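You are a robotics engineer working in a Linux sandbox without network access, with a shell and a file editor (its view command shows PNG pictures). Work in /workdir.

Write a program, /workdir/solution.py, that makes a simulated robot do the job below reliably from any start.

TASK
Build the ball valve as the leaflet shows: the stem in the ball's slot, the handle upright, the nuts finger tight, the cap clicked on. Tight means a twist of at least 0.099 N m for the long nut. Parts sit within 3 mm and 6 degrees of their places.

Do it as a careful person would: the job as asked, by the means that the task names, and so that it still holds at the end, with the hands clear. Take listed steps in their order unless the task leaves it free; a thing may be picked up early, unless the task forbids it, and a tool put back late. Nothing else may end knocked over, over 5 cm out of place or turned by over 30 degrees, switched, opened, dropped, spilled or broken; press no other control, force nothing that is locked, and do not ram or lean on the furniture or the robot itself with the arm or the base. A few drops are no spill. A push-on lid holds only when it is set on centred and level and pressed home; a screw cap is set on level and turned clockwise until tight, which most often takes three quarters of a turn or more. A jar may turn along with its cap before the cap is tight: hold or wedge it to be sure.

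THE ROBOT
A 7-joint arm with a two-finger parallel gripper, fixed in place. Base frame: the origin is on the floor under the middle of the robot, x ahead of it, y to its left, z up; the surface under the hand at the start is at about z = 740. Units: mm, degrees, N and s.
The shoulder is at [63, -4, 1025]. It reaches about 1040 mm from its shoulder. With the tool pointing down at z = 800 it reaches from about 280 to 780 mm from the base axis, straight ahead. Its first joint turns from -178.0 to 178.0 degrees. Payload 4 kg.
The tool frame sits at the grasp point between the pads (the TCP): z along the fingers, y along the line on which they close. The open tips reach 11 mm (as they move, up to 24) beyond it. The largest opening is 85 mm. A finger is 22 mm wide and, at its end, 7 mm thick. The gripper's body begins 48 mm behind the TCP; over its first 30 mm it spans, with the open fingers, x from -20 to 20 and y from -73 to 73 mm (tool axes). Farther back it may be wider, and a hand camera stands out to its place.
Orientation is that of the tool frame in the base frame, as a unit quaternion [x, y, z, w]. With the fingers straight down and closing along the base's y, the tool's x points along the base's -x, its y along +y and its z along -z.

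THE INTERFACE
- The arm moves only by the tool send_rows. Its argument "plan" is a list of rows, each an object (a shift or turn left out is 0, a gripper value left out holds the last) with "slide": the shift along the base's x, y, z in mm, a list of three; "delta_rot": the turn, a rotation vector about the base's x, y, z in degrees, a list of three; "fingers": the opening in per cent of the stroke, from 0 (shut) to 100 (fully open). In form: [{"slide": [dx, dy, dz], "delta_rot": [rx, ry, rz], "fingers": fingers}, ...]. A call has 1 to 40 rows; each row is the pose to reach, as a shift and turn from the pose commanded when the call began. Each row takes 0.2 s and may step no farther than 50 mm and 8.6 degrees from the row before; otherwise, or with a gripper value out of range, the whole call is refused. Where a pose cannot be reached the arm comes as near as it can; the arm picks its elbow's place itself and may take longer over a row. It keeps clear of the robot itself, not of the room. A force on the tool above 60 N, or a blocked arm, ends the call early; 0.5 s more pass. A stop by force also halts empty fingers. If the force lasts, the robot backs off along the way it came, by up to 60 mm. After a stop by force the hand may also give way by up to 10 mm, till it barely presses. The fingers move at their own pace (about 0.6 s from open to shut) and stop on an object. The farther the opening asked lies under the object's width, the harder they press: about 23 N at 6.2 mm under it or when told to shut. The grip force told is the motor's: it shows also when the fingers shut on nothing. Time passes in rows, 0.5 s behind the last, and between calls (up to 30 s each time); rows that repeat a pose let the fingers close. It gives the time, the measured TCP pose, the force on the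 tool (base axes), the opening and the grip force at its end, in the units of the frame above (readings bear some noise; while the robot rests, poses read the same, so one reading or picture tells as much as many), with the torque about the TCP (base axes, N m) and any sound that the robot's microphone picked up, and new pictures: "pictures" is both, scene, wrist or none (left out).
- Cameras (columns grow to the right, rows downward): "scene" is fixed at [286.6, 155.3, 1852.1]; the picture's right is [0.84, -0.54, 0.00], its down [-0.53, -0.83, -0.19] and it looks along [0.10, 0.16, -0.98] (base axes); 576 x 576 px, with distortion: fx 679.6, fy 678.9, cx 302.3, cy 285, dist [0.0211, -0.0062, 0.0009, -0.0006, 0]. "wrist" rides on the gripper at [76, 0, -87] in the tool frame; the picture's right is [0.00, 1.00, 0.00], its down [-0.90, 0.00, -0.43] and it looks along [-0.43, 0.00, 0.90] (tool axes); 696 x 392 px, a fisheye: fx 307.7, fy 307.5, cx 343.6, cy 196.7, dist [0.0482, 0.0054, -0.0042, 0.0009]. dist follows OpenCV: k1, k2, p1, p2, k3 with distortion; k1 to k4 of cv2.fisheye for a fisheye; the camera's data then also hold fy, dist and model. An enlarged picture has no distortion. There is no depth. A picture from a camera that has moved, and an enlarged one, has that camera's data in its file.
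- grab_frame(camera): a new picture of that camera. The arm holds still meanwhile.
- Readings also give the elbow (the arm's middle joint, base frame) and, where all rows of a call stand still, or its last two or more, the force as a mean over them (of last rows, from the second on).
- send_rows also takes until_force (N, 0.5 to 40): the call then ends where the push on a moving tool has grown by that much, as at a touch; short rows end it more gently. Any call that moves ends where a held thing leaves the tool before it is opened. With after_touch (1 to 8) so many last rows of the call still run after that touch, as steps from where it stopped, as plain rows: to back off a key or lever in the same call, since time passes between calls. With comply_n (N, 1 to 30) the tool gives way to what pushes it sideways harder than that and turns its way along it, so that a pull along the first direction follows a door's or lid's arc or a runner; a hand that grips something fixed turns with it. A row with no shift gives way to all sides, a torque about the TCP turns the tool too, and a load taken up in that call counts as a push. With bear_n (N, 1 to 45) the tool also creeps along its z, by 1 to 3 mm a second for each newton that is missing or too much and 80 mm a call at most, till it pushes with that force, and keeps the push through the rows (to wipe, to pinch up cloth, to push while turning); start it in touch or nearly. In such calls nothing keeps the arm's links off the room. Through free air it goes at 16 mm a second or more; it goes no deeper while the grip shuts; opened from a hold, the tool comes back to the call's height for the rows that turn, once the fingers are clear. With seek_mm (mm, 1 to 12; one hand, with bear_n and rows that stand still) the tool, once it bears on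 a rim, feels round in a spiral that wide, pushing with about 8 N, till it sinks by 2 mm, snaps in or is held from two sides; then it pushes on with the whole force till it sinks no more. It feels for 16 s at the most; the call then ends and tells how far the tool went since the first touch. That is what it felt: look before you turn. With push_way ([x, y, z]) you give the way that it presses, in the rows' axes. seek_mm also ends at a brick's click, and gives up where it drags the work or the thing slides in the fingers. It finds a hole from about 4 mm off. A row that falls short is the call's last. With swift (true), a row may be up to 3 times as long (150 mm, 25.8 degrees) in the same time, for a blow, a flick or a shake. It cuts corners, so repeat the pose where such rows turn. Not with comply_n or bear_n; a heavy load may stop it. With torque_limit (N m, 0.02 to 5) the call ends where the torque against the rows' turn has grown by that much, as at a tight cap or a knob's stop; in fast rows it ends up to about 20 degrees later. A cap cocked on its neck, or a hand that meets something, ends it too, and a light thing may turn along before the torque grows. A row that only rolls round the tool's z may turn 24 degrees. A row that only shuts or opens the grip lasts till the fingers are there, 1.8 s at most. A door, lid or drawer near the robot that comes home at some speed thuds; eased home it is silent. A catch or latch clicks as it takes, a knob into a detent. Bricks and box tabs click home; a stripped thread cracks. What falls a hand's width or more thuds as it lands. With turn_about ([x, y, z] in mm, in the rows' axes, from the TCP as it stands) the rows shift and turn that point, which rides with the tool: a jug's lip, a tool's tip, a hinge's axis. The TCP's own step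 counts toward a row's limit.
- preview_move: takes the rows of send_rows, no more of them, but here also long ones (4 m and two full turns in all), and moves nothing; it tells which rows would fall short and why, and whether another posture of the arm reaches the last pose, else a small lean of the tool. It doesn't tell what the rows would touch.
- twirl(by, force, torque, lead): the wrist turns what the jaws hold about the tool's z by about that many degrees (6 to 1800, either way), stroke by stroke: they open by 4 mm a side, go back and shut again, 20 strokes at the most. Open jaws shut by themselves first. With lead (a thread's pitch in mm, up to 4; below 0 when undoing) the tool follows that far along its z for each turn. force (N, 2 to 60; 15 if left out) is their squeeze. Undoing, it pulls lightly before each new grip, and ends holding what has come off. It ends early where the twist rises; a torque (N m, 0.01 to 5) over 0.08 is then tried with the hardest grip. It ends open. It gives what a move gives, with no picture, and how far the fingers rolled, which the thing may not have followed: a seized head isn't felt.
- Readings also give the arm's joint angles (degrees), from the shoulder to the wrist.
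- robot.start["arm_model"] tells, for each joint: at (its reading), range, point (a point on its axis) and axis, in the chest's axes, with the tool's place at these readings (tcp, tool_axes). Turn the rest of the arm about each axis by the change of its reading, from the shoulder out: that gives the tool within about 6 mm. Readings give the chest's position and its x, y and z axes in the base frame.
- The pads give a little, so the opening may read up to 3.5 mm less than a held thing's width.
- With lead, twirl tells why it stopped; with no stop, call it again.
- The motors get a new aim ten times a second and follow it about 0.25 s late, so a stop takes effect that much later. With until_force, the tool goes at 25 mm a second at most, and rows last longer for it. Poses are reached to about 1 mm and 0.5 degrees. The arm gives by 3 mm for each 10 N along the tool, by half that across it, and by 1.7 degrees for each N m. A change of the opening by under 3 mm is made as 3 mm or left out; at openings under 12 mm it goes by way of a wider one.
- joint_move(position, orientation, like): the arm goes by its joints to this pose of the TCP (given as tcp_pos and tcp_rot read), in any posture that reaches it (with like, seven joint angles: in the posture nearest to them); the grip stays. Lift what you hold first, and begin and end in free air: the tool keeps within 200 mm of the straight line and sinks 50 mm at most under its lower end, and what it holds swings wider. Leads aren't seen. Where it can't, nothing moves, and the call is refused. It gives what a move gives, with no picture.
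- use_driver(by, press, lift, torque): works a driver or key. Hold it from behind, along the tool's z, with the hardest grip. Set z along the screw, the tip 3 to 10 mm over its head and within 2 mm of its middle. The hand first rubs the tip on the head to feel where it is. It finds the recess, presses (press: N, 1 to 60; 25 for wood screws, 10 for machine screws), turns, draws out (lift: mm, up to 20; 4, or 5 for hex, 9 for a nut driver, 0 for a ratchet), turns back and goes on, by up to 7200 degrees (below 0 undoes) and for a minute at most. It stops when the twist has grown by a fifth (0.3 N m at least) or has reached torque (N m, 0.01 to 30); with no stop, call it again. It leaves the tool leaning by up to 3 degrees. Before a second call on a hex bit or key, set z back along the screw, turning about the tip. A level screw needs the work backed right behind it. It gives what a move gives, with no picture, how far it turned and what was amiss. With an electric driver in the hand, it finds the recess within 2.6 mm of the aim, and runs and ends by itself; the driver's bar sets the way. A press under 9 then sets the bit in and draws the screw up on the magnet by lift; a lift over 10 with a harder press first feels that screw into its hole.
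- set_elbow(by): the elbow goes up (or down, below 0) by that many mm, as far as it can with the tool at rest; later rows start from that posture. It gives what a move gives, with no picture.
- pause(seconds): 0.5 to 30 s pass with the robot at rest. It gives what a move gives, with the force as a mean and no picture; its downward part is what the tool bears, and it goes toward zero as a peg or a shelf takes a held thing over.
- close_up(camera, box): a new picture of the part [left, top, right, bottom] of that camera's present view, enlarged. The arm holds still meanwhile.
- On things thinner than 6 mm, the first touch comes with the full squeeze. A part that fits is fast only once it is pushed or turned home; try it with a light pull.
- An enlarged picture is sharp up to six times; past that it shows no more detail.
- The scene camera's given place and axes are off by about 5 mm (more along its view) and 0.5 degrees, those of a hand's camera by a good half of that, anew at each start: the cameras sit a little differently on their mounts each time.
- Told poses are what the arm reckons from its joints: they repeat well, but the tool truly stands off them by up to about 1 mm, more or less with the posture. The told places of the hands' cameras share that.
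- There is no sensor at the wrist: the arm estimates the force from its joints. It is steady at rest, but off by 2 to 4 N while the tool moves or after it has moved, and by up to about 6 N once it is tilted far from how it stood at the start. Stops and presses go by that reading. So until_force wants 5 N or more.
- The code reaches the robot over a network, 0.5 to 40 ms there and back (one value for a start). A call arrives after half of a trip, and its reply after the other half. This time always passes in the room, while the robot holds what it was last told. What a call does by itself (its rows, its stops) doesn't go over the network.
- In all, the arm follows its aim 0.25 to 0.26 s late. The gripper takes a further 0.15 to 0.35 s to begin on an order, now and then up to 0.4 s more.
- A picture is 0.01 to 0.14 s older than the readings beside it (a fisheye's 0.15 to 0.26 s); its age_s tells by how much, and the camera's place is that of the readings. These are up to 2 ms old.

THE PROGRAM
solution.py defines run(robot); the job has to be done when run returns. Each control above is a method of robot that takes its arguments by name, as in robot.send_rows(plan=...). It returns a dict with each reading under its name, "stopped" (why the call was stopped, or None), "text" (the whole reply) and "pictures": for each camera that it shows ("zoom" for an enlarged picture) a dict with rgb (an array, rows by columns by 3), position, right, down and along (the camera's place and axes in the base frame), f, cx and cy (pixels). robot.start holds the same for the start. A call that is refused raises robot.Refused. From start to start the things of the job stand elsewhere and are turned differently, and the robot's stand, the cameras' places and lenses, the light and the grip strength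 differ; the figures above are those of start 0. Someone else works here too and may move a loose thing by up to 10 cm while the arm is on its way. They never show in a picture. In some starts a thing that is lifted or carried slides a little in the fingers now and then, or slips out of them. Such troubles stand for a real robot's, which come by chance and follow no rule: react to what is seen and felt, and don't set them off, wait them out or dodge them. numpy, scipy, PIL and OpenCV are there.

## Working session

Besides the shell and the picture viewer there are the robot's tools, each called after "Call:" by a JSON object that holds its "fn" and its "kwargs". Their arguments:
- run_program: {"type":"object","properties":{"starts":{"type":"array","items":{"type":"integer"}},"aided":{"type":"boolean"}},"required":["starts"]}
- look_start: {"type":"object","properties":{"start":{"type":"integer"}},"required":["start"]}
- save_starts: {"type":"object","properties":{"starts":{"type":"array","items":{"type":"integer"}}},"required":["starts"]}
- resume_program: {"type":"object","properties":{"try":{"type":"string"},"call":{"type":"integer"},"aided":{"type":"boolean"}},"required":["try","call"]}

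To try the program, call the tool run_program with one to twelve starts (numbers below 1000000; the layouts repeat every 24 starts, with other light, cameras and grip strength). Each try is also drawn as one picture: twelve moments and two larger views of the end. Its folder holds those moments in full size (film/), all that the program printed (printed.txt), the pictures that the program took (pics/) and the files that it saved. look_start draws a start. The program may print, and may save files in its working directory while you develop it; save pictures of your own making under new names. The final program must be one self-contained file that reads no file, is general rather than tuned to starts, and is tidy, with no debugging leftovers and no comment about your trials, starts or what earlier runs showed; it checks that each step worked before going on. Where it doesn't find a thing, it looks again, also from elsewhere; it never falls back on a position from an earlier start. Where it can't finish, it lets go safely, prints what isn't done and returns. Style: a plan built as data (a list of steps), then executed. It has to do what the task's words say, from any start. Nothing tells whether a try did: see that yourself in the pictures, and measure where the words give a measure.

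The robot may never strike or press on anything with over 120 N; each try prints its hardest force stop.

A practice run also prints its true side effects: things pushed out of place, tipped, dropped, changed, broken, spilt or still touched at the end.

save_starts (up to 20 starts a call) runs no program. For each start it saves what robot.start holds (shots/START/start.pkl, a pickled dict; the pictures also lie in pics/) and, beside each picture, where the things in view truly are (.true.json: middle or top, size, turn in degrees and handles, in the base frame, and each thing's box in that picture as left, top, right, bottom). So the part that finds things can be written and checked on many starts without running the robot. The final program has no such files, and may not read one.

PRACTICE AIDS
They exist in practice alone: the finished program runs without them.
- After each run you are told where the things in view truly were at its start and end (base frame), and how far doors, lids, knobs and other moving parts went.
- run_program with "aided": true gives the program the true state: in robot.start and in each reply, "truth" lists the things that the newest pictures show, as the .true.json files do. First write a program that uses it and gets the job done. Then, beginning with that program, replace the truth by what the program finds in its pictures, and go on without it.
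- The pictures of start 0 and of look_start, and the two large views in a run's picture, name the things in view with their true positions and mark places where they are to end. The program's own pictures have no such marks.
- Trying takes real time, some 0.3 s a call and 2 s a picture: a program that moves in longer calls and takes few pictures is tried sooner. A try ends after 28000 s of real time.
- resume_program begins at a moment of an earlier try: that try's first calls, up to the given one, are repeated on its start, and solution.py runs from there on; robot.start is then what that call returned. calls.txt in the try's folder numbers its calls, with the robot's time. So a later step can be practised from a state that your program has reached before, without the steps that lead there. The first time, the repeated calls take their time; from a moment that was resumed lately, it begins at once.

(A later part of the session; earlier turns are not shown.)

```bash
cd /workdir; cat dev/src/b_models.py dev/src/e_world.py
```

```text
# ---------------------------------------------------------------- the things (z along each part's axis)

STUDS = [(-29.0, 29.0), (29.0, 29.0), (-29.0, -29.0), (29.0, -29.0)]
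FRONTWARD = turn(x=90)     # lays a part's z toward the front of the fixture, and its y upright
FIXTURE = Model([
    slab(outline(16, 76, 58, 6.4), 0, 9.6, 0, 0.6),
    slab(outline(16, 40, 40, 12), 28.9, 37.8, 0, 0.8),
    *[Solid(ROUND, [(37, 3.74), (92, 3.74), (92.2, 3.95), (108.7, 3.95), (111, 2.95)], shift(x, y)) for x, y in STUDS],
    *[slab(ROUND, 9, 10.5, 7.24, at=shift(x, y)) for x in (-65.1, 65.1) for y in (-47.1, 47.1)],
    *[box(x - 18, x + 18, -16, 16, 9, 28.1) for x in (-34, 34)],
    Solid(ROUND, [(37, 24.6), (42.9, 24.6), (43.9, 23.6)]),
    Solid(ROUND, [(20, 12.33), (39.84, 12.33), (39.85, 21.25), (42.9, 21.25), (43.9, 22.25)], hole=True),
], 2.0)
SCREWS = Model([*[slab(ROUND, 9, 15, 5.8, at=shift(x, y)) for x in (-65.1, 65.1) for y in (-47.1, 47.1)],
                *[slab(ROUND, z0, z1, r, at=shift(z=19) @ turn(y=a)) for a in (90, -90) for z0, z1, r in ((52, 65, 4.2), (64.5, 70.3, 7.4))]], 2.0)
SEAL = Model([slab(ROUND, -1.35, 1.35, 29.45), slab(ROUND, -1.35, 1.35, 24.93, hole=True)], 2.0)
SEAT = Model([slab(ROUND, -5.45, 5.45, 20.9, 0.5),
              Solid(ROUND, [(-5.45, 12.35), (1.5, 12.35), (1.51, 13.5), (5.45, 17.9)], hole=True)], 1.5)
SEAT.crease &= abs(norm(SEAT.points[:, :2]) - 15.7) > 3     # the white cup's own edges hardly show
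LATITUDES = np.linspace(-1, 1, 13) * np.arcsin(15.8 / 20.7)
BALL = Model([Solid(ROUND, 20.7 * np.stack([np.sin(LATITUDES), np.cos(LATITUDES)], 1)),
              slab(ROUND, -15.8, 15.8, 12.4, hole=True), box(-4, 4, -25, -16.6, -16, 16, hole=True)], 1.5)
BODY = Model([
    slab(ROUND, -21.8, 21.8, 29.8),
    *[slab(ROUND, 14, 23.8, 8.2, 0.5, shift(x, y)) for x, y in STUDS],
    *[slab(outline(4, 5.6, 8.2), 14, 23.8, 0, 0.5, turn(z=45 + 90 * k) @ shift(35.4)) for k in range(4)],
    slab(ROUND, 20, 46, 12.45, 0.7, FRONTWARD),
    slab(ROUND, -21.8, 21.8, 24.9, 1, hole=True),
    slab(ROUND, 20, 46, 6.4, 0.8, FRONTWARD, hole=True),
    *[slab(ROUND, 14, 23.8, 4.55, 0.5, shift(x, y), hole=True) for x, y in STUDS],
], 1.5)
END = Model([
    slab(ROUND, -14.7, -8, 24.6), slab(outline(16, 40, 40, 12), -8.5, 0.4, 0, 0.8), slab(ROUND, -1, 14.7, 18.9, 0.8),
    slab(ROUND, -14.7, 14.7, 13.85, 0.6, hole=True),
    *[slab(ROUND, -8.5, 0.4, 4.4, 0.5, shift(x, y), hole=True) for x, y in STUDS],
], 1.5)
STEM = Model([
    Solid(outline(4, 3.4, 4.65), [(-28.1, -1.2), (-26.6, 0), (-22.3, 0)]),
    Solid(ROUND, [(-22.3, 5.3), (-21.6, 6.02), (11.2, 6.02)]),
    Solid(outline(4, 4.28), [(11.2, 0), (18.35, 0), (19.65, -1)]),
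    Solid(ROUND, [(19.65, 2.9), (27.3, 2.9), (28.1, 2.1)]),
], 0.7)
RING = Model([slab(ROUND, -5.07, 5.07, 11, 0.5), slab(ROUND, -5.07, 5.07, 6.37, 0.8, hole=True)], 0.8)
HANDLE = Model([slab(outline(8, 9.2, 34.65, 1.5), -4.1, 4.1, 0, 0.8), slab(outline(4, 4.54), -4.1, 4.1, 0, 1, hole=True)])
CAP = Model([Solid(outline(6, 8), [(-7.45, -0.6), (-6.85, 0), (1.15, 0), (1.85, -0.7), (2.55, 0), (6.65, 0), (7.45, -0.8)], turn(z=30)),
             Solid(ROUND, [(-7.45, 4.05), (-6.65, 3.25), (1.5, 3.25)], hole=True)], 0.7)
WASHER = Model([slab(ROUND, -1, 1, 8.85), slab(ROUND, -1, 1, 4.35, 0.3, hole=True)], 0.7)
NUT = Model([slab(outline(6, 6.5), -12, 12, 0, 0.7, turn(z=30)), slab(ROUND, -12, 12, 4.4, 0.9, hole=True)], 0.7)
WASHER_RIBS = (160, 210, 260, 310)
TRAYS = [Model([slab(outline(16, a, b, 5), 0, 6, at=shift(x, y)), *[box(u - c, u + c, v - d, v + d, 5, top) for u, v, c, d, top in ribs]], 3.0)
         for x, y, a, b, ribs in [      # in the fixture's frame: middle, half sizes, and the same with the top for each rib
             (-215, 60, 77.5, 37.5, [(u, 60, 2.8, 34, 14) for u in (-269, -241, -189, -161)]),
             (235, 40, 105, 52, [(u, 64.5, 4, 18.5, 14) for u in WASHER_RIBS]),
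             (235, -100, 105, 42, [(148.5, -100, 1.5, 14, 9), (165.5, -100, 1.5, 14, 9), (198.3, -100, 1.5, 8, 9),
                                   (219.7, -100, 1.5, 8, 9), (261, -100, 13, 8.7, 29)])]]
LEAFLET = Model([slab((unit(np.array([(265.0, 53.0), (-265.0, 140.0), (0.0, -1.0)])), np.array([189.3, 0.0, 0.0])),
                      -210, 210, at=turn(z=90) @ turn(x=90))], 10.0)      # from the middle of its foot


# A way to pinch a part: along the x of `frame`, where it is `width` wide, with the fingertips `sink` under that frame.
# The fingers aim deeper by `dip`, so that they bear on the ground; a `shaky` hold is only good for a short way.
Hold = namedtuple('Hold', 'frame width sink cost dip shaky', defaults=[0.0, 0.7, False])


def lying(tip, side):
    """The turn that lays a part over by `tip` degrees, with its side at this heading on top."""
    return turn(y=-tip) @ turn(z=-side)


class Kind:
    """A sort of part. `lies` are the ways it may rest, the first `usual` of them as it is laid out; `fold` turns about its
    axis look alike, and so do its ends if it is `two_way`; `mixups` are poses that a first look may not tell from the
    true one; `least` is the merit that a close look must reach; a `thin` part jumps out of a hard grip; let go within
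    `rights` degrees of level, it settles by itself; one that `snags` may stay hanging on the studs when it falls."""

    def __init__(self, name, model, paint, lies, holds=(), fold=1, two_way=False, usual=1, mixups=(), least=0.4, thin=False,
                 rights=7, snags=False):
        self.name, self.model, self.paint, self.holds, self.snags = name, model, paint, holds, snags
        self.fold, self.mixups, self.least, self.thin, self.rights = fold, mixups, least, thin, rights
        self.twins = [turn(z=360 * k / fold) @ turn(y=flip) for flip in (0, 180)[:1 + two_way] for k in range(fold)]
        self.looks = [S @ turn(z=a) for S in self.twins for a in range(0, 360, 10)] if model is BALL else self.twins
        self.rests = [self.grounded(R) for R in lies]
        self.usual = self.rests[:usual]

    def grounded(self, R):
        return shift(z=-apply(R, self.model.points)[:, 2].min()) @ R

    @cached_property
    def tumbles(self):
        """All ways in which it may come to lie or lean after a fall."""
        found = list(self.rests)
        highest = max(rest[2, 3] for rest in found) + (30 if self.thin else 21)
        for R in (self.grounded(lying(tip, side)) for tip in np.arange(0, 181, 22.5) for side in range(0, 360, 10)):
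            if R[2, 3] < highest and max((R @ S)[2, :3] @ other[2, :3] for other in found for S in self.looks) < np.cos(np.radians(20)):
                found.append(R)
        return found

    def yaws(self, rest):
        """The headings that tell apart the ways to lie in this rest."""
        alike = [rotvec(rest @ S @ inv(rest)) for S in self.looks]
        return np.arange(0, min([360] + [abs(r[2]) for r in alike if norm(r[:2]) < 1 < abs(r[2])]) - 1, 10)

    def nearest(self, T, goal):
        """Of the poses that look like T, the one that is turned least from the goal."""
        return max((T @ S for S in self.twins), key=lambda U: (U[:3, :3] * goal[:3, :3]).sum())

    def upward(self, T, rest):
        """Where the side of a part at T points that is on top in this rest."""
        return max(((T @ S)[:3, :3] @ rest[2, :3] for S in self.twins), key=lambda axis: axis[2])


UPRIGHT, UPTURNED = np.eye(4), turn(x=180)
ANY = 36
BASE = Kind('fixture', FIXTURE, 'blue', [UPRIGHT], fold=2)
KINDS = {kind.name: kind for kind in [      # in the order of the search: what is found hides what only looks like a later kind
    Kind('body', BODY, 'steel', [UPRIGHT, UPTURNED, *[lying(78.3, side) for side in (0, 180, 270)]],
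         [Hold(shift(), 59.6, 2), Hold(shift(z=14), 59.6, 6, 2), Hold(shift(0, -8.1, 8) @ turn(z=90), 75.8, 6, 3),
          Hold(shift(0, -8.1) @ turn(z=90), 75.8, 6, 3), *[Hold(shift(z=-8) @ turn(z=a), 59.6, 4, 3) for a in range(-45, 46, 15)]],
         mixups=[turn(z=a) for a in (90, 180, 270)], least=0.35, rights=35, snags=True),
    Kind('end', END, 'steel', [UPRIGHT, UPTURNED, FRONTWARD],
         [Hold(shift(z=7.5) @ turn(z=a), 37.8, 5.2, a / 30) for a in (0, 15, 75)] + [Hold(shift(z=-4), 80, 8, 4)], 4,
         rights=55, snags=True),
    Kind('seat', SEAT, 'steel', [UPRIGHT, UPTURNED, FRONTWARD], [Hold(shift(), 41.8, 0), Hold(shift(), 41.8, 5, 3)], ANY,
         usual=2, mixups=[UPTURNED], rights=55, snags=True),
    Kind('seal', SEAL, 'teal', [UPRIGHT], [Hold(shift(25.9), 7, 1.35, 0, 3), Hold(shift(25.9), 7, 7, 1)], ANY, True,
         thin=True, rights=50, snags=True),
    Kind('ball', BALL, 'steel', [UPRIGHT], [Hold(turn(z=a), 41.4, 6, abs(a) / 30) for a in range(-75, 91, 15)],
         two_way=True, least=0.17, rights=22),
    Kind('stem', STEM, 'steel', [FRONTWARD], [Hold(shift(z=15) @ turn(z=a), 12, 2.5, 0, 2) for a in range(-80, 91, 10)]
         + [Hold(turn(y=90), 56.2, 4, 2)], 2, mixups=[turn(z=a) for a in range(30, 180, 30)]),
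    Kind('handle', HANDLE, 'red', [FRONTWARD, UPRIGHT, turn(y=90)],
         [Hold(shift(z=7.5), 18.4, 3.7), Hold(shift(), 18.4, 3.7, 1), Hold(turn(z=90), 69.3, 6, 2)], 2, True),
    Kind('ring', RING, 'brass', [FRONTWARD, UPRIGHT], [Hold(shift(z=7), 22, 7.5), Hold(shift(), 22, 4.6, 1)], ANY, True),
    Kind('washer', WASHER, 'steel', [UPRIGHT],
         [Hold(shift(y=y), 17.4, sink, y / 4 + 3 - sink / 2) for y in (0, 4) for sink in (5, 3.5)]
         + [Hold(shift(y=y), 17.4, 1.1, y / 4, 3.5, True) for y in (0, 4, 7)], ANY, True, thin=True, rights=60),
    Kind('nut', NUT, 'steel', [FRONTWARD, UPRIGHT],
         [Hold(turn(z=90), 13, -2), Hold(shift(z=5), 15, 5.5, 1), Hold(turn(y=90), 24, 4, 3), Hold(turn(y=90), 24, -2.2, 5),
          Hold(shift(7) @ turn(y=90), 24, 4, 4)], 6, True),
    Kind('cap', CAP, 'black', [FRONTWARD, UPRIGHT, UPTURNED],
         [Hold(shift(z=5), 18.5, 6), Hold(turn(z=90), 16, 5, 1), Hold(turn(y=90), 14.9, 5, 3)], 6, mixups=[UPTURNED], least=0.3),
]}


# ---------------------------------------------------------------- what lies where

WORKTOP = (-560, 560, -252, 360)     # the part of the table, in the fixture's frame, where parts are sought and put
LEVELS = (0.0, 6.0, 9.6, 14.0)       # the table, a tray's floor, the fixture's plate, a tray's ribs
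LEDGES = (20, 38, 58, 82, 108)       # about where the lowest point of a part may be that has caught on the valve
DECKS = {'body': 85.5, 'end': 96.7}  # the valve's top, once this part is on


class Thing:
    def __init__(self, kind, pose):
        self.kind, self.pose = kind, pose

    @property
    def place(self):
        return self.pose[:3, 3]

    @property
    def top(self):
        return self.place[2] + (self.kind.model.points @ self.pose[2, :3]).max()

    @property
    def shape(self):
        return self.kind.model, self.pose


class Bench:
    """What is known of the table: the fixture with what is built on it, the furniture and the loose parts."""

    def __init__(self, fixture):
        self.fixture, self.leaflet = fixture, fixture @ shift(0, 130)
        self.loose, self.built = [], []
        self.misses = []        # where a part could not be taken or put down, with the hand's orientation; and the hold

    def screens(self, but=None):
        """The shapes that may hide a part, each with its pose."""
        return [(FIXTURE, self.fixture), (SCREWS, self.fixture), (LEAFLET, self.leaflet),
                *[thing.shape for thing in self.built + self.loose if thing is not but]]

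    def trouble(self, place):
        return [miss for miss in self.misses if norm(miss[0][:3, 3] - place) < 20]

    def clear(self, model, T, margin, but=None):
        """Whether a shape keeps this far from the sides of everything, and does not sink into any top."""
        if apply(inv(self.fixture) @ T, model.points)[:, 2].min() < -0.4:
            return False
        shapes, T = self.screens(but) + [(tray, self.fixture) for tray in TRAYS], shift(z=margin + 0.5) @ T
        return not any(touching(model, T, other, pose, margin) for other, pose in shapes)

    @property
    def deck(self):
        """The middle of the valve's top, as far as it is built."""
        return apply(self.fixture, [0, 0, max([40] + [DECKS.get(thing.kind.name, 0) for thing in self.built])])

    def ground(self, point):
        """The point on the table, a tray's floor, the fixture's plate or the valve's top under this one."""
        x, y, z = apply(inv(self.fixture), point)
        if max(abs(x), abs(y)) < 42 and z > 36:
            return np.r_[point[:2], self.deck[2]]
        floors = [(FIXTURE, 9.6)] + [(tray, 6.0) for tray in TRAYS]
        return apply(self.fixture, [x, y, max([0] + [z for model, z in floors if model.contains(np.array([[x, y, 3.0]]))[0]])])

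    def vacant(self, kind, T, but=None):
        """Whether a loose part could be there for all that is known."""
        x, y, z = apply(inv(self.fixture), T[:3, 3])
        points, aloft = apply(T, kind.model.core[:300]), z > 36 and np.hypot(x, y) > 3
        return (WORKTOP[0] < x < WORKTOP[1] and WORKTOP[2] < y < WORKTOP[3] and (abs(x) > 55 or abs(y) > 20 or aloft)
                and all(model.contains(apply(inv(pose), points)).mean() < 0.06 + 0.2 * aloft for model, pose in self.screens(but)))

    def spot(self, kind, areas, rests, count=1, but=None, aloft=False):
        """Matches for a kind, as (merit, pose); each area is a view, a middle and a half width. Unless `aloft`, it lies on the ground."""
        found = [(score, T, view, middle) for view, middle, half in areas for score, T in search(kind, view, middle, half, rests)]
        tried, tip = [], 10 if len(rests) > len(kind.rests) else 1
        for _, T, view, middle in sorted(found, key=lambda f: -f[0]):
            sight = view.eye - T[:3, 3]
            if not aloft:
                T = shift(*sight * (self.ground(np.r_[T[:2, 3], middle[2]])[2] - middle[2]) / sight[2]) @ T
            screens = self.screens(but)
            fresh = sum(norm(T[:3, 3] - U[:3, 3]) < 10 for _, U in tried) < 2 * len(rests)
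            if fresh and self.vacant(kind, T, but) and view.coat(kind, T, screens)[0] > 0.4:
                T, agree = fit(kind.model, T, [view], (3, 3, 8 if aloft else 2, tip, tip, 8), (4, 2.5, 1.5, 0.9), screens)
                tried.append((merit(kind, T, [view], agree, screens), T))
                if len(tried) >= 2 * count * len(rests) + 2 * len(areas):
                    break
        return tried

    def measure(self, thing, views):
        """Fit a loose part to views from above and from the side: flat or leaning, either way round. Returns the merit."""
        kind, T, screens = thing.kind, thing.pose, self.screens(thing)
        sight = views[0].eye - thing.place
        rises = (0, 4, 8, 14, -6, -12, -18) if kind.snags and thing.top > self.deck[2] + 5 else (0, 4, 8)
        starts = [shift(*sight * rise / sight[2]) @ T for rise in rises]
        if kind.model.radius < 15:
            starts += [placed(turn(*tip) @ T, starts[1][:3, 3]) for tip in ((24, 0), (-24, 0), (0, 24), (0, -24))]
        starts += [T @ other for other in kind.mixups] + [placed(turn(*unit(sight) * 180) @ T, thing.place)] * kind.snags * kind.thin
        tried = [fit(kind.model, U, views, (3, 3, 3, 8, 8, 8), (3, 1.6, 0.9, 0.5), screens) for U in starts]
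        T, agree = max(tried, key=lambda f: f[1])
        thing.pose = T
        for rest in kind.rests:
            axis = kind.upward(T, rest)
            height = apply(inv(self.fixture), T[:3, 3])[2] - rest[2, 3]
            level = min(LEVELS, key=lambda z: abs(z - height))
            if angle_between(axis, UP) < 5:
                U = placed(turn(*unit(cross(axis, UP)) * angle_between(axis, UP)) @ T, T[:3, 3])
                U = shift(z=level - height) @ U if height < 0 or abs(level - height) < 1.3 else U
                thing.pose, agree = fit(kind.model, U, views, (1, 1, 0.01, 0.01, 0.01, 3), (0.9, 0.5), screens)
        return merit(kind, thing.pose, views, agree, screens)

    def free_spots(self, near, shoulder):
        """Places on the bare table for a part to be put on, the handiest first."""
        grid = apply(self.fixture, [(x, y, 0) for x in range(-425, 426, 25) for y in range(-200, 126, 25)])
        shapes = self.screens() + [(tray, self.fixture) for tray in TRAYS]
        clutter = np.concatenate([apply(pose, model.points[::7]) for model, pose in shapes])
        room = cKDTree(clutter[:, :2]).query(grid[:, :2])[0]
        out = norm((grid - shoulder)[:, :2])
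        cost = np.maximum(70 - room, 0) / 10 + np.maximum(abs(out - 500) - 90, 0) / 30 + (norm(grid - near) + norm(grid - self.fixture[:3, 3])) / 300
        return [grid[k] for k in np.argsort(cost) if room[k] > 25 and not self.trouble(grid[k])
                and abs(self.ground(grid[k])[2] - grid[k, 2]) < 1][:24:4]

    def perches(self, washer):
        """Places on the ribs of the washers' tray, the handiest first."""
        def cost(spot):
            room = min([norm(spot - thing.place) for thing in self.loose if thing is not washer] + [45])
            return norm(spot - washer.place) - 12 * room

        return sorted(apply(self.fixture, [(x, y, LEVELS[-1]) for x in WASHER_RIBS for y in (55, 65, 75)]), key=cost)
```

```bash
cd /workdir; cat dev/src/d_arm.py; cat dev/dbg.py; cat dev/mkx.sh; cat dev/e22.py
```

```text
# ---------------------------------------------------------------- the arm

STROKE = 85.0
UP = np.array([0.0, 0.0, 1.0])


def hand(yaw, tilt=0.0, position=(0, 0, 0)):
    """The tool pointing down, its camera looking along `yaw`, its fingers leaning that way by `tilt`."""
    return shift(*position) @ turn(z=yaw) @ turn(y=180 - tilt)


def lean(T):
    """The rotation vector that tips the tool from straight down to where it points."""
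    return unit(cross(-UP, T[:3, 2])) * angle_between(-UP, T[:3, 2])


def tilt_for(up):
    """The hand's tilt at which this direction of the tool frame points up."""
    return round(np.degrees(np.arctan2(-up[0], -up[2])), 1)


def hand_yaw(T):
    return heading((turn(*-lean(T)) @ T)[:3, 1]) - 90


def fingertip(opening):
    """How far the fingertips reach beyond the TCP."""
    return np.sqrt(57.5 ** 2 - (opening / 2 - 5.6) ** 2) - 33.0


def pinching(point, yaw, tilt, sink, width):
    """The tool pose whose pads close on the point, with their lowest corner `sink` under it."""
    T, slope = hand(yaw, tilt), np.radians(abs(tilt))
    inward = np.clip(0.6 * sink / max(np.tan(slope), 1e-6), 4, 11)
    under = point - UP * (sink - inward * np.sin(slope))
    return placed(T, under - apply(T, [np.sign(tilt) * (11 - inward), 0, fingertip(width)]))


def between_pads(points, width):
    """Whether the pads, this far apart, bear on some of these points of the tool frame."""
    return ((abs(points[:, 0]) < 10) & (abs(points[:, 1]) > width / 2 - 1.5) & (points[:, 2] < fingertip(width) - 1.5)).any()


@lru_cache(None)
def gripper(opening):
    """The hand's shape in the tool frame."""
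    t, h = fingertip(opening), opening / 2
    finger = [(11, h, h + 7.5, t - 38, t), (8, h, h + 12, t - 38, t - 14), (14, h + 1, h + 30, t - 56, t - 35),
              (20, min(h + 1, max(0.6 * h, 9)), h + 14, -50, t - 39)]
    return Model([*[box(-x, x, *sorted((side * a, side * b)), z0, z1) for x, a, b, z0, z1 in finger for side in (-1, 1)],
                  box(-20, 20, -h - 14, h + 14, -98, -48), box(-14, 14, -0.45 * h - 56, 0.45 * h + 56, -102, -48),
                  box(-44, 44, -44, 44, -260, -97), box(-62, -36, -16, 16, -120, -76), box(40, 85, -46, 46, -160, -118),
                  slab(outline(4, 16), -32, 0, at=shift(76, 0, -87) @ turn(y=-25.5))], 4.0)


class Arm:
    """Moves the tool and takes the hand camera's pictures. `aim` is the pose last commanded."""

    def __init__(self, robot):
        self.robot = robot
        self.state = robot.start
        self.aim = self.pose
        self.mount, self.heard = np.eye(4), ''
        self.wide = robot.start['pictures']['wrist']
        self.camera = inv(self.pose) @ View(self.wide).told
        model = robot.start['arm_model']
        joints = robot.start['chest position'] + np.array([*model['point'], model['tcp']]) @ np.array(robot.start['chest axes'])
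        self.shoulder = np.r_[joints[0, :2], joints[1, 2]]
        self.upper, self.fore, self.hand = norm(np.diff(joints[1::2], axis=0))

    @property
    def pose(self):
        T = shift(*self.state['tcp_pos'])
        T[:3, :3] = Rotation.from_quat(self.state['tcp_rot']).as_matrix()
        return T

    @property
    def opening(self):
        return self.state['opening']

    @property
    def force(self):
        return np.array(self.state['wrist_force'])

    @property
    def shape(self):
        return gripper(int(np.clip(round(self.opening), 0, STROKE))), self.pose

    @property
    def twisted(self):
        """Whether the shoulder has come to face away from the hand."""
        return abs(wrap(self.state['joint angles'][0] - heading(self.wrist(self.pose)))) > 135

    def wrist(self, T):
        """The wrist's middle, from the shoulder."""
        return T[:3, 3] - self.hand * T[:3, 2] - self.shoulder

    def elbow(self, T):
        """The highest place of the elbow, from the shoulder."""
        wrist = self.wrist(T)
        way, along = unit(wrist), (self.upper ** 2 - self.fore ** 2 + wrist @ wrist) / (2 * norm(wrist))
        return way * along + unit(UP - way * way[2]) * np.sqrt(max(self.upper ** 2 - along ** 2, 0))

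    def within(self, T):
        """The pose, moved toward the robot or away from it as far as its reach demands."""
        wrist = self.wrist(T)
        out = np.clip(norm(wrist[:2]), 215, np.sqrt((self.upper + self.fore - 14) ** 2 - wrist[2] ** 2))
        return shift(*unit(wrist[:2]) * out - wrist[:2]) @ T

    def bend(self, T):
        """The wrist's bend in degrees; below 0 where it is bent the unusual way."""
        forearm, axis = unit(self.wrist(T) - self.elbow(T)), T[:3, 2]
        usual = cross(forearm, axis) @ unit(cross(UP, self.wrist(T)))
        return angle_between(forearm, axis) if forearm @ axis < 0 < usual else np.degrees(np.arcsin(usual))

    def reaches(self, T):
        return norm((self.within(T) - T)[:3, 3]) < 0.01 and 12 < self.bend(T) < 108

    def roll(self, T):
        """About the last joint's angle that this pose takes."""
        return wrap(180 + hand_yaw(T) - heading(self.wrist(T)))

    def swing(self, T):
        """The turn of the hand that leads to T without winding the last joint past its end."""
        now, joint = self.aim, self.state['joint angles'][6]
        wound = joint + wrap(self.roll(now) - joint)
        goal = min(self.roll(T) + np.array([-360, 0, 360]), key=lambda a: abs(a - wound) + 16 * max(abs(a) - 175, 0))
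        return goal - wound + wrap(heading(self.wrist(T)) - heading(self.wrist(now)))

    def effort(self, T):
        """How awkward the pose is for the arm; about 1 is worth avoiding."""
        sideways = abs(T[:3, 2] @ unit(cross(UP, self.wrist(T))))
        return max(abs(self.roll(T)) - 140, 0) / 40 + abs(self.swing(T)) / 300 + 1.5 * sideways + max(28 - self.bend(T), 0) / 4

    @staticmethod
    def between(A, B, step=42.0, swing=None):
        """Poses from A to B, a row apart."""
        yaw, tipped, tipping, way = hand_yaw(A), lean(A), lean(B) - lean(A), B[:3, 3] - A[:3, 3]
        swing = wrap(hand_yaw(B) - yaw) if swing is None else swing + wrap(hand_yaw(B) - yaw - swing)
        n = int(max(1, np.ceil(norm(way) / step), np.ceil((abs(swing) + norm(tipping)) / 8)))
        return [placed(turn(*tipped + tipping * s) @ hand(yaw + swing * s), A[:3, 3] + way * s) for s in np.arange(1, n + 1) / n]

    def note(self, reply):
        self.state = reply
        self.heard += reply['text'].partition('heard:')[2].partition('\n')[0]

    def follow(self, poses, opening=None, **options):
        """Go through these poses. Returns why the arm stopped short, or None."""
        fingers = {} if opening is None else {'fingers': float(np.clip(opening / STROKE * 100, 0, 100))}
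        while poses:
            turned = np.cumsum([norm(rotvec(b @ inv(a))) for a, b in zip([self.aim] + poses, poses)])
            n = min(40, int((turned < 170).sum()))
            plan = [{'slide': (T - self.aim)[:3, 3].tolist(), 'delta_rot': rotvec(T @ inv(self.aim)).tolist(), **fingers} for T in poses[:n]]
            self.note(self.robot.send_rows(plan=plan, **options))
            if self.state['stopped'] or 'out of reach' in self.state['text']:
                self.aim = self.pose
                return self.state['stopped'] or 'out of reach'
            self.aim, poses = poses[n - 1], poses[n:]
        return None

    def go(self, T, opening=None, step=42.0, **options):
        return self.follow(self.between(self.aim, T, step), opening, **options)

    def move(self, way, opening=None, step=42.0, **options):
        return self.go(shift(*way) @ self.aim, opening, step, **options)

    def grip(self, opening):
        self.follow([self.aim], opening)

    def pinch(self, width, thin):
        """Close on a part: first just up to it, so that the fingers do not strike it."""
        self.grip(width - 0.4)
        self.grip(min(width - 3.7, self.opening - 3.2) if thin else 0)

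    def nip(self, width):
        """Close on a flat part until it is just felt; a harder grip with the pads' very ends squeezes it out."""
        for under in (0.7, 1.2, 1.7):
            self.follow([self.aim] * 3, width - under)
            if self.state['grip_force'] > 1.2:
                break
            self.grip(width + 5)

    def holds(self, hold):
        return abs(self.opening - hold.width + 0.5) < 3.5 and self.state['grip_force'] > 0.4

    def unwind(self):
        """Rise, and go by the joints to the arm's plain posture."""
        self.go(self.within(placed(self.pose, np.r_[self.pose[:2, 3], self.shoulder[2] + 60])))
        bearing = heading(self.pose[:3, 3] - self.shoulder)
        T = hand(bearing + 180, 0, self.shoulder + apply(turn(z=bearing), [420, 0, 80]))
        self.state = self.robot.joint_move(position=T[:3, 3].tolist(), orientation=Rotation.from_matrix(T[:3, :3]).as_quat().tolist(),
                                           like=[float(bearing), 20, 0, 75, 0, 85, 0])
        self.aim = self.pose

    def touch(self, T, force, step):
        """Go toward T until something is met; a first stop may be the force reading's drift. Returns how far short it is."""
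        if self.go(T, step=step, until_force=force) and norm((self.pose - T)[:3, 3]) > 4:
            self.go(T, step=2, until_force=force)
        return norm((self.pose - T)[:3, 3])

    def bear(self, way, force, most=45):
        """From a touch, push along `way` with this force, aiming at `most` so far."""
        for _ in range(8):
            missing = force + self.force @ way
            step = min(missing / 2.6, 6, most)
            if missing < 3 or step < 0.5 or self.move(way * step, step=2):
                break
            most -= step

    def push(self, way, force):
        """Bear on something; then ease off, staying where the push has led."""
        self.bear(way, force)
        self.move(way * min((self.pose - self.aim)[:3, 3] @ way, 0), step=5)

    def twirl(self, degrees, torque, lead):
        self.state = self.robot.twirl(by=degrees, force=15, torque=torque, lead=lead)
        self.aim = self.pose

    def rest_elbow(self):
        """In free air: bring the elbow back up, and the aim back to where the tool is."""
        low = self.shoulder[2] + self.elbow(self.pose)[2] - self.state['elbow'][2]
        if low > 15 and abs(self.roll(self.pose)) < 160:
            self.state = self.robot.set_elbow(by=float(low + 10))
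        if norm((self.aim - self.pose)[:3, 3]) > 1.2 or norm(rotvec(self.aim @ inv(self.pose))) > 0.6:
            self.aim = self.pose

    def look(self, point, half):
        """An enlarged picture of what lies within `half` mm of the point, once the arm has come to rest."""
        self.note(self.robot.pause(seconds=0.6))
        lens, pose = View(self.wide), self.pose @ self.camera
        u, v = lens.project(point, pose @ self.mount)
        height, width = lens.rgb.shape[:2]
        size = np.clip(half / norm(point - pose[:3, 3]) * self.wide['f'], width / 12, height / 2 - 1)
        u, v = np.clip(u, size, width - size), np.clip(v, size, height - size)
        reply = self.robot.close_up(camera='wrist', box=[float(c) for c in (u - size, v - size, u + size, v + size)])
        return View(reply['pictures']['zoom'], self.mount, [self.shape])

    def viewing(self, point, distance, yaw, tilt):
        """The tool pose that has the point on the camera's axis."""
        T = hand(yaw, tilt)
        return placed(T, point - apply(T @ self.camera, [0, 0, distance]))


# ======================= dev only
import pickle,os,time,sys,json,resource
np.set_printoptions(precision=2,suppress=True,linewidth=200,legacy='1.25')
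class Spy:
    def __init__(s,robot,n=0): s._r=robot;s.n=n;s.start=robot.start;s.Refused=robot.Refused;s.t=robot.start['t'];s.truth=None
    def __getattr__(s,k):
        f=getattr(s._r,k)
        def g(**a):
            s.n+=1;r=f(**a);s.t=r.get('t',s.t)
            if 'truth' in r and r['truth']: s.truth=r['truth']
            if k not in('close_up','grab_frame','preview_move'):
                x=tail(r)
                if x and not (a.get('until_force') and 'changed by as much' in x and 'heard' not in x): log('   !',k,x[:260],'J',np.round(r['joint angles']).astype(int).tolist() if 'reach' in x else '')
            return r
        return g
def tail(st):
    known=('t:','tcp_','wrist_f','torque:','opening','grip_f','joint','elbow','chest','mean force','stops so far')
    return ' / '.join(l for l in st['text'].split('\n') if l and not l.startswith(known))
JOB=None;LOG=open('log.txt','w');NP=[0]
def log(*a):
    print(f'[{JOB.robot.n} {JOB.robot.t:.0f}s]' if JOB else '',*a,file=LOG,flush=True)
def rel(T):
    if JOB.bench is None: return T[:3,3]
    T=inv(JOB.bench.fixture)@T;return np.r_[T[:3,3],rotvec(T)].round(1)
def dif(T,U): 
    R=JOB.bench.fixture[:3,:3].T if JOB.bench else np.eye(3)
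    return np.r_[R@(T-U)[:3,3],R@rotvec(T@inv(U))].round(1)
NAMES={id(k.model):n for n,k in KINDS.items()};NAMES[id(FIXTURE)]='fixture'
TN={'body seal':'seal','ball seat':'seat','slotted ball':'ball','centre body':'body','upper valve end':'end','valve stem':'stem','gland ring':'ring','wing handle':'handle','stud washer':'washer','long nut':'nut','stem cap':'cap'}
_fit=fit;FITS=[]
def fit(model,T,views,spread,reaches=(1.6,.9,.5),screens=(),axes=np.eye(4)):
    r=_fit(model,T,views,spread,reaches,screens,axes);FITS.append((model,T,views,r,list(screens)));return r
def snap(name,view,items,screens=()):
    im=np.clip(view.rgb,0,255).astype(np.uint8).copy()
    for m,T in items:
        for u,w in view.trace(m,T,[*[s for s in screens if s[0] is not m or not alike(s[1],T,5,400)],*[i for i in items if i[0] is not m],*view.hand])[1][::2]: cv2.circle(im,(int(u),int(w)),1,(255,0,0),-1)
    cv2.putText(im,f'{NP[0]} {name}',(5,30),0,1.1,(255,255,0),2);cv2.imwrite(f's{NP[0]:03d}.jpg',im[...,::-1]);NP[0]+=1;return f's{NP[0]-1:03d}'
_look=Arm.look;VIEWS=[]
def look(s,point,half):
    v=_look(s,point,half);VIEWS.append(v);del VIEWS[:-8];return v
Arm.look=look
def true(name,T):
    c=[t for t in JOB.robot.truth or [] if TN.get(t['name'])==name]
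    if not c: return ''
    t=min(c,key=lambda t:norm(t['centre']-T[:3,3]));return f"true-est {(t['centre']-T[:3,3])@JOB.bench.fixture[:3,:3]} tilt {t['tilt']} yaw {wrap(t['yaw']-heading(JOB.bench.fixture[:3,0])):.0f}"
def keep(name,**d):
    def pv(v): return (dict(v.data,rgb=cv2.imencode('.jpg',v.data['rgb'],[1,95])[1]),v.hand[0][1] if v.hand else None,JOB.arm.opening)
    if 'views' in d: d['views']=[pv(v) for v in d['views']]
    pickle.dump(dict(d,state=state()),open(f'k{NP[0]:03d}_{name}.pkl','wb'))
def after(cls,name):
    def deco(f):
        o=getattr(cls,name)
        def g(s,*a,**k):
            FITS.clear();t=time.process_time();pre=[x.pose.copy() for x in a if isinstance(x,Thing)]
            try: r=o(s,*a,**k)
            except Setback as e:
                if name in('line_up','pick'):
                    log(name,'SETBACK',e,[round(x[3][1],2) for x in FITS],snap(name+' FAIL',VIEWS[-1],[(FITS[0][0],FITS[0][3][0])]) if FITS else '')
                raise
            f(s,r,pre,time.process_time()-t,*a,**k);return r
        setattr(cls,name,g)
    return deco
@after(Scout,'survey')
def _(s,r,pre,t): log('survey',f'{t:.0f}cpu',' '.join(f"{x.kind.name}{rel(x.pose)[:2].round().astype(int).tolist()}" for x in s.bench.loose),'leaflet',rel(s.bench.leaflet))
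@after(Scout,'seek')
def _(s,r,pre,t,kind,areas,*a,**k): log(' spot',kind.name,[round(m,2) for m,_ in r[:6]],f'{t:.0f}cpu',snap('spot '+kind.name,areas[0][0],[(kind.model,T) for m,T in r[:1]]) if len(areas)==1 else '')
@after(Bench,'measure')
def _(s,r,pre,t,thing,views):
    keep('measure',views=views,kind=thing.kind.name,pre=pre[0],pose=thing.pose,truth=JOB.robot.truth)
    log(' measure',thing.kind.name,round(r,2),rel(thing.pose),'fits',[round(x[3][1],2) for x in FITS],true(thing.kind.name,thing.pose),f'{t:.0f}cpu',snap('measure',views[1],[thing.shape],s.screens(thing)))
_cal=calibrate
def calibrate(v,F):
    r=_cal(v,F);log('calibrate',r[0][:3,3],rotvec(r[0]),r[1][:3,3],rotvec(r[1]),round(r[2],2));return r
_slot=slot_in
def slot_in(view,T):
    r=_slot(view,T);log(' slot',round(r[1],2),rel(r[0]),'seen from',round(wrap(heading(T[:3,3]-view.eye)-heading(r[0][:3,1]))),true('ball',r[0]),snap('slot',view,[(BALL,r[0])]));return r
def gs(p):
    if not p: return None
    g,Q=p;f=lambda T:f'yaw {wrap(hand_yaw(T)-heading(JOB.bench.fixture[:3,1])):.0f} tilt {np.degrees(np.arctan2(-T[2,0],-T[2,2])):.0f} roll {JOB.arm.roll(T):.0f}'
    return f'w{g.hold.width} s{g.hold.sink} o{g.opening} pick {f(g.pose)} -> {rel(Q)[:3]} {f(Q@inv(g.carry))}'
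@after(Handler,'plan_fit')
def _(s,r,pre,t,*a):
    if sys._getframe(2).f_code.co_name!='leads_on': log(' plan_fit',gs(r),f'{t:.0f}cpu')
@after(Handler,'plan_aside')
def _(s,r,pre,t,*a):
    if sys._getframe(2).f_code.co_name!='leads_on': log(' plan_aside',gs(r),f'{t:.0f}cpu')
@after(Handler,'plan_shove')
def _(s,r,pre,t,*a): log(' plan_shove',r and (rel(r[0])[:3],round(np.degrees(np.arctan2(-r[0][2,0],-r[0][2,2]))),norm(r[1]),(r[2]@s.bench.fixture[:3,:3]).round()),f'{t:.0f}cpu')
@after(Handler,'pick')
def _(s,r,pre,t,thing,grip,*a): log(' pick',f'g{s.arm.state["grip_force"]}',round(FITS[0][3][1],2),'moved',dif(thing.pose,pre[0]),'op',s.arm.opening,'carry',(s.held.pose-grip.carry)[:3,3],snap('pick',VIEWS[-1],[thing.shape]))
@after(Handler,'line_up')
def _(s,r,pre,t,place,goal):
    keep('line_up',views=VIEWS[-1:],start=FITS[0][1],goal=goal,truth=JOB.robot.truth,tool=s.arm.pose)
    A=inv(s.arm.pose);d=lambda x:np.r_[(A@x[3][0]-A@x[1])[:3,3],A[:3,:3]@rotvec(x[3][0]@inv(x[1]))].round(1)
    log(' line_up firm',round(FITS[0][3][1],2),d(FITS[0]),'slid',round(FITS[1][3][1],2),d(FITS[1]),'onto',round(FITS[-1][3][1],2),dif(r,goal)[[0,1,2,5]],'op',s.arm.opening,
        snap('line_up',VIEWS[-1],[(s.held.kind.model,s.arm.pose@s.held.pose),(FITS[-1][0],FITS[-1][3][0])],s.bench.screens()))
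@after(Job,'inspect')
def _(s,r,pre,t,place):
    goal=s.bench.fixture@place.goal;T=r.pose if r else goal;keep('inspect',views=VIEWS[-1:],goal=goal,kind=place.kind,truth=JOB.robot.truth)
    by={}
    for x in FITS: by[id(x[2][0])]=max(by.get(id(x[2][0]),0),round(x[3][1],2))
    log(' inspect',place.kind,r and place.suits(inv(s.bench.fixture)@T),list(by.values()),'coat',np.round(VIEWS[-1].coat(KINDS[place.kind],T,s.bench.screens()),2),dif(T,goal),true(place.kind,goal),snap('inspect',VIEWS[-1],[(KINDS[place.kind].model,T)],s.bench.screens()))
_follow=Arm.follow
def follow(s,poses,opening=None,**o):
    r=_follow(s,poses,opening,**o)
    if len(poses)==2 and poses[0] is poses[1] and JOB.held and abs(s.force@JOB.bench.fixture[:3,0])>6: log('    ',rel(s.pose@JOB.held.pose)[:3],(s.force@JOB.bench.fixture[:3,:3]).round(1),s.opening)
    if o and JOB.bench and (r or JOB.held): log('  guarded','STOP' if r else 'end','off',dif(s.pose,poses[-1])[:3],'F',s.force@JOB.bench.fixture[:3,:3],*(('part',rel(s.pose@JOB.held.pose)[:3]) if JOB.held else ()))
    return r
Arm.follow=follow
_move=Arm.move;_push=Arm.bear
def push(s,way,force,*a):
    tr=[];p=s.pose
    def mv(*a,**k): r=_move(s,*a,**k);tr.append((round(float((s.pose-p)[:3,3]@way),1),round(float(-s.force@way))));return r
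    s.move=mv;r=_push(s,way,force,*a);del s.move;log('  push from',rel(p)[:3],tr);return r
Arm.bear=push
@after(Job,"click")
def _(s,r,pre,t,cock): log(" click",cock,s.arm.heard,rel(s.arm.pose@s.held.pose)[:3],s.arm.force@s.bench.fixture[:3,:3],s.arm.opening)
_tw=Arm.twirl
def twirl(s,*a): r=_tw(s,*a);log('  twirl',rel(s.pose)[:3],'op',s.opening);return r
Arm.twirl=twirl
_travel=Scout.travel;FUZZ=dict(left=0,rng=None)
def travel(s,goal,opening=None):
    if s.held and FUZZ['left']>0 and norm((goal-s.arm.aim)[:2,3])>60 and ('near' not in CFG or norm(rel(goal)[:2])<125):
        FUZZ['left']-=1;P=s.route(goal,s.arm.opening);k=int(FUZZ['rng'].integers(max(len(P)-CFG.get('near',999),0),max(len(P)-3*('near' not in CFG),1)+('near' in CFG)))
        s.arm.follow(P[:k]);log('FUZZ drop',s.held.kind.name,k,'of',len(P),rel(s.arm.pose@s.held.pose)[:3]);s.arm.follow(P[k:k+4] or P[-1:],min(s.arm.opening+14,85));s.check_hold()
    return _travel(s,goal,opening)
Scout.travel=travel
_drop=Scout.check_hold
def check_hold(s):
    if s.held and not s.arm.holds(s.grip.hold): log('LOST',s.held.kind.name,rel(s.arm.pose@s.held.pose)[:3])
    _drop(s)
Scout.check_hold=check_hold
def sabotage(job,place,lie):
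    kind=KINDS[place.kind];fake=place._replace(goal=lie);rests=kind.rests;log('SABOTAGE',place.kind,rotvec(lie));first=True
    if min(fake.askew(r) for r in rests)>5: kind.rests=rests+[kind.grounded(lie)]
    job.plan_fit=lambda *a:True
    try:
        for _ in range(3):
            job.recover();thing=job.find(place) if first else job.find(fake._replace(goal=job.bench.loose[-1].pose));first=False
            if fake.askew(thing.pose)<12: break
            plan=job.plan_aside(thing,fake,True) or job.plan_aside(thing,fake)
            if not plan: break
            job.put_down(job.take(thing,*plan))
            if fake.askew(job.bench.loose[-1].pose)<kind.rights: break
    except Setback as e: log('sabotage setback',e)
    del job.plan_fit;kind.rests=rests;log('SABOTAGE done')
def state():
    j=JOB;b=j.bench;th=lambda l:[(t.kind.name,t.pose) for t in l]
    return dict(mount=j.arm.mount,n=j.robot.n,missing=j.missing,surveys=j.surveys,bench=b and (b.fixture,b.leaflet,th(b.loose),th(b.built)),held=j.held and (j.held.kind.name,j.held.pose))
def restore(j,S):
    j.handled={KINDS[k] for k,_ in (S['bench'][3] if S['bench'] else [])};j.arm.mount=S['mount'];j.missing=S['missing'];j.surveys=S['surveys']
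    if S['bench']:
        F,L,lo,bu=S['bench'];b=j.bench=Bench(F);b.leaflet=L;b.loose=[Thing(KINDS[k],T) for k,T in lo];b.built=[Thing(KINDS[k],T) for k,T in bu]
def run(robot):
    global JOB
    cfg=CFG;n=int(os.getcwd().split('start')[-1]);first=0
    if robot.start['t']>0.1:
        d=glob.glob(f"/workdir/runs/{cfg['from']:03d}_start{n}")[0];first=cfg['step'];S=pickle.load(open(f'{d}/step{first:02d}.pkl','rb'))
        now=robot.start;spy=Spy(robot,S['n']);spy.start=pickle.load(open(d+'/start.pkl','rb'));JOB=job=Job(spy);job.arm.state=S['last'];job.arm.aim=S['aim'];restore(job,S)
    else:
        spy=Spy(robot);JOB=job=Job(spy);job.missing=Counter(d[0].kind for _,a,*d in PLAN if a in (Job.build,Job.click_on))
    pickle.dump(dict(spy.start),open('start.pkl','wb'))
    def wrapped(k,title,action):
        seen=[]
        def g(job,*d):
            if not seen: pickle.dump(dict(state(),last={a:b for a,b in job.arm.state.items() if a!='pictures'},aim=job.arm.aim),open(f'step{k:02d}.pkl','wb'))
            seen.append(1);log(f'== {k} {title}' if len(seen)==1 else f'== retry {k} {title}',f'rss{resource.getrusage(0).ru_maxrss//1024} cpu{time.process_time():.0f}')
            if len(seen)==1:
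                FUZZ['left']=int(n in cfg.get('fuzz',()) and k in cfg.get('fsteps',range(99)) and FUZZ['rng'].random()<cfg.get('p',1))
                if k in cfg.get('sab',{}).get(n,{}): sabotage(job,d[0],eval(cfg['sab'][n][k]))
            try:
                if cfg.get('neg') and len(seen)==1 and action is Job.build: log('NEG');job.inspect(d[0])
                return action(job,*d)
            except Setback as e:
                log('SETBACK',e)
                if len(seen)>=cfg.get("tries",8):
                    log('GIVE UP')
                    if not cfg.get('go_on') or k<9: raise SystemExit
                    job.missing[d[0].kind]-=1;job.lost=None;return
                raise
        return g
    t=time.time();FUZZ['rng']=np.random.default_rng(n+cfg.get('seed',0))
    if 'exp' in cfg: return EXP(job)
    try: execute(job,[(p[0],wrapped(k,*p[:2]),*p[2:]) for k,p in enumerate(PLAN) if first<=k<cfg.get('stop',99) and k not in cfg.get('skip',())])
    except SystemExit: pass
    job.robot.grab_frame(camera='scene')
    for x in job.robot.truth or []:
        p=apply(inv(job.bench.fixture),x['centre'])
        if norm(p[:2])<90 and p[2]>30: log('  FINAL',x['name'],p.round(1),'yaw',round(wrap(x['yaw']-heading(job.bench.fixture[:3,0]))),'tilt',x['tilt'],x['foot_top_z'])
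    log('END real',round(time.time()-t),'cpu',round(time.process_time()))
import glob
#!/bin/bash
# mkx.sh eNN.py "dict(...)" -> solution.py running EXP(job)
cd /workdir/dev; cat src/*.py dbg.py $1 > ../solution.py; echo "CFG=dict(${2:-dict()},exp=1)" >> ../solution.py; python3 -m py_compile ../solution.py


def EXP(job):
    arm=job.arm;b=job.bench;F=b.fixture;place=PLAN[7][2];kind=KINDS['seal'];arm.state=job.robot.pause(seconds=0.5);arm.aim=arm.pose
    b.loose=[t for t in b.loose if t.kind is not kind]+[Thing(kind,placed(F,b.deck+UP*1.35))]
    th=job.find(place);ax=kind.upward(th.pose,UPRIGHT);h=unit(cross(ax,UP))
    def see(n):
        v=arm.look(apply(arm.pose,[0,0,15]),55);t=[t for t in job.robot.truth if TN.get(t['name'])=='seal']
        log(n,'op',arm.opening,'g',arm.state['grip_force'],'tcp',rel(arm.pose)[:3],[(apply(inv(F),x['centre']).round(1),x['tilt']) for x in t if abs(x['centre'][2]-779)>1],snap(n,v,[]))
    T=min((pinching(th.place,heading(h)+s,0,10,59) for s in (90,-90)),key=arm.effort)
    log('roomy',[job.roomy(T,59,r,th) for r in ROOMS])
    job.travel(shift(z=60)@T,69);arm.touch(T,8,5);see('at')
    for sq in CFG['squeeze']:
        arm.follow([arm.aim]*3,59-sq);see(f'sq{sq}')
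    for z in (8,20,40,60,80):
        arm.go(shift(z=z)@T,step=8);see(f'up{z}')
    arm.move(F[:3,1]*-120,step=20);see('moved')
    for tilt in (20,-20):
        arm.go(arm.aim@turn(y=tilt));see(f'tilt{tilt}')
    for o in (51,48,44,38):
        arm.follow([arm.aim]*3,o);see(f'open{o}')
```

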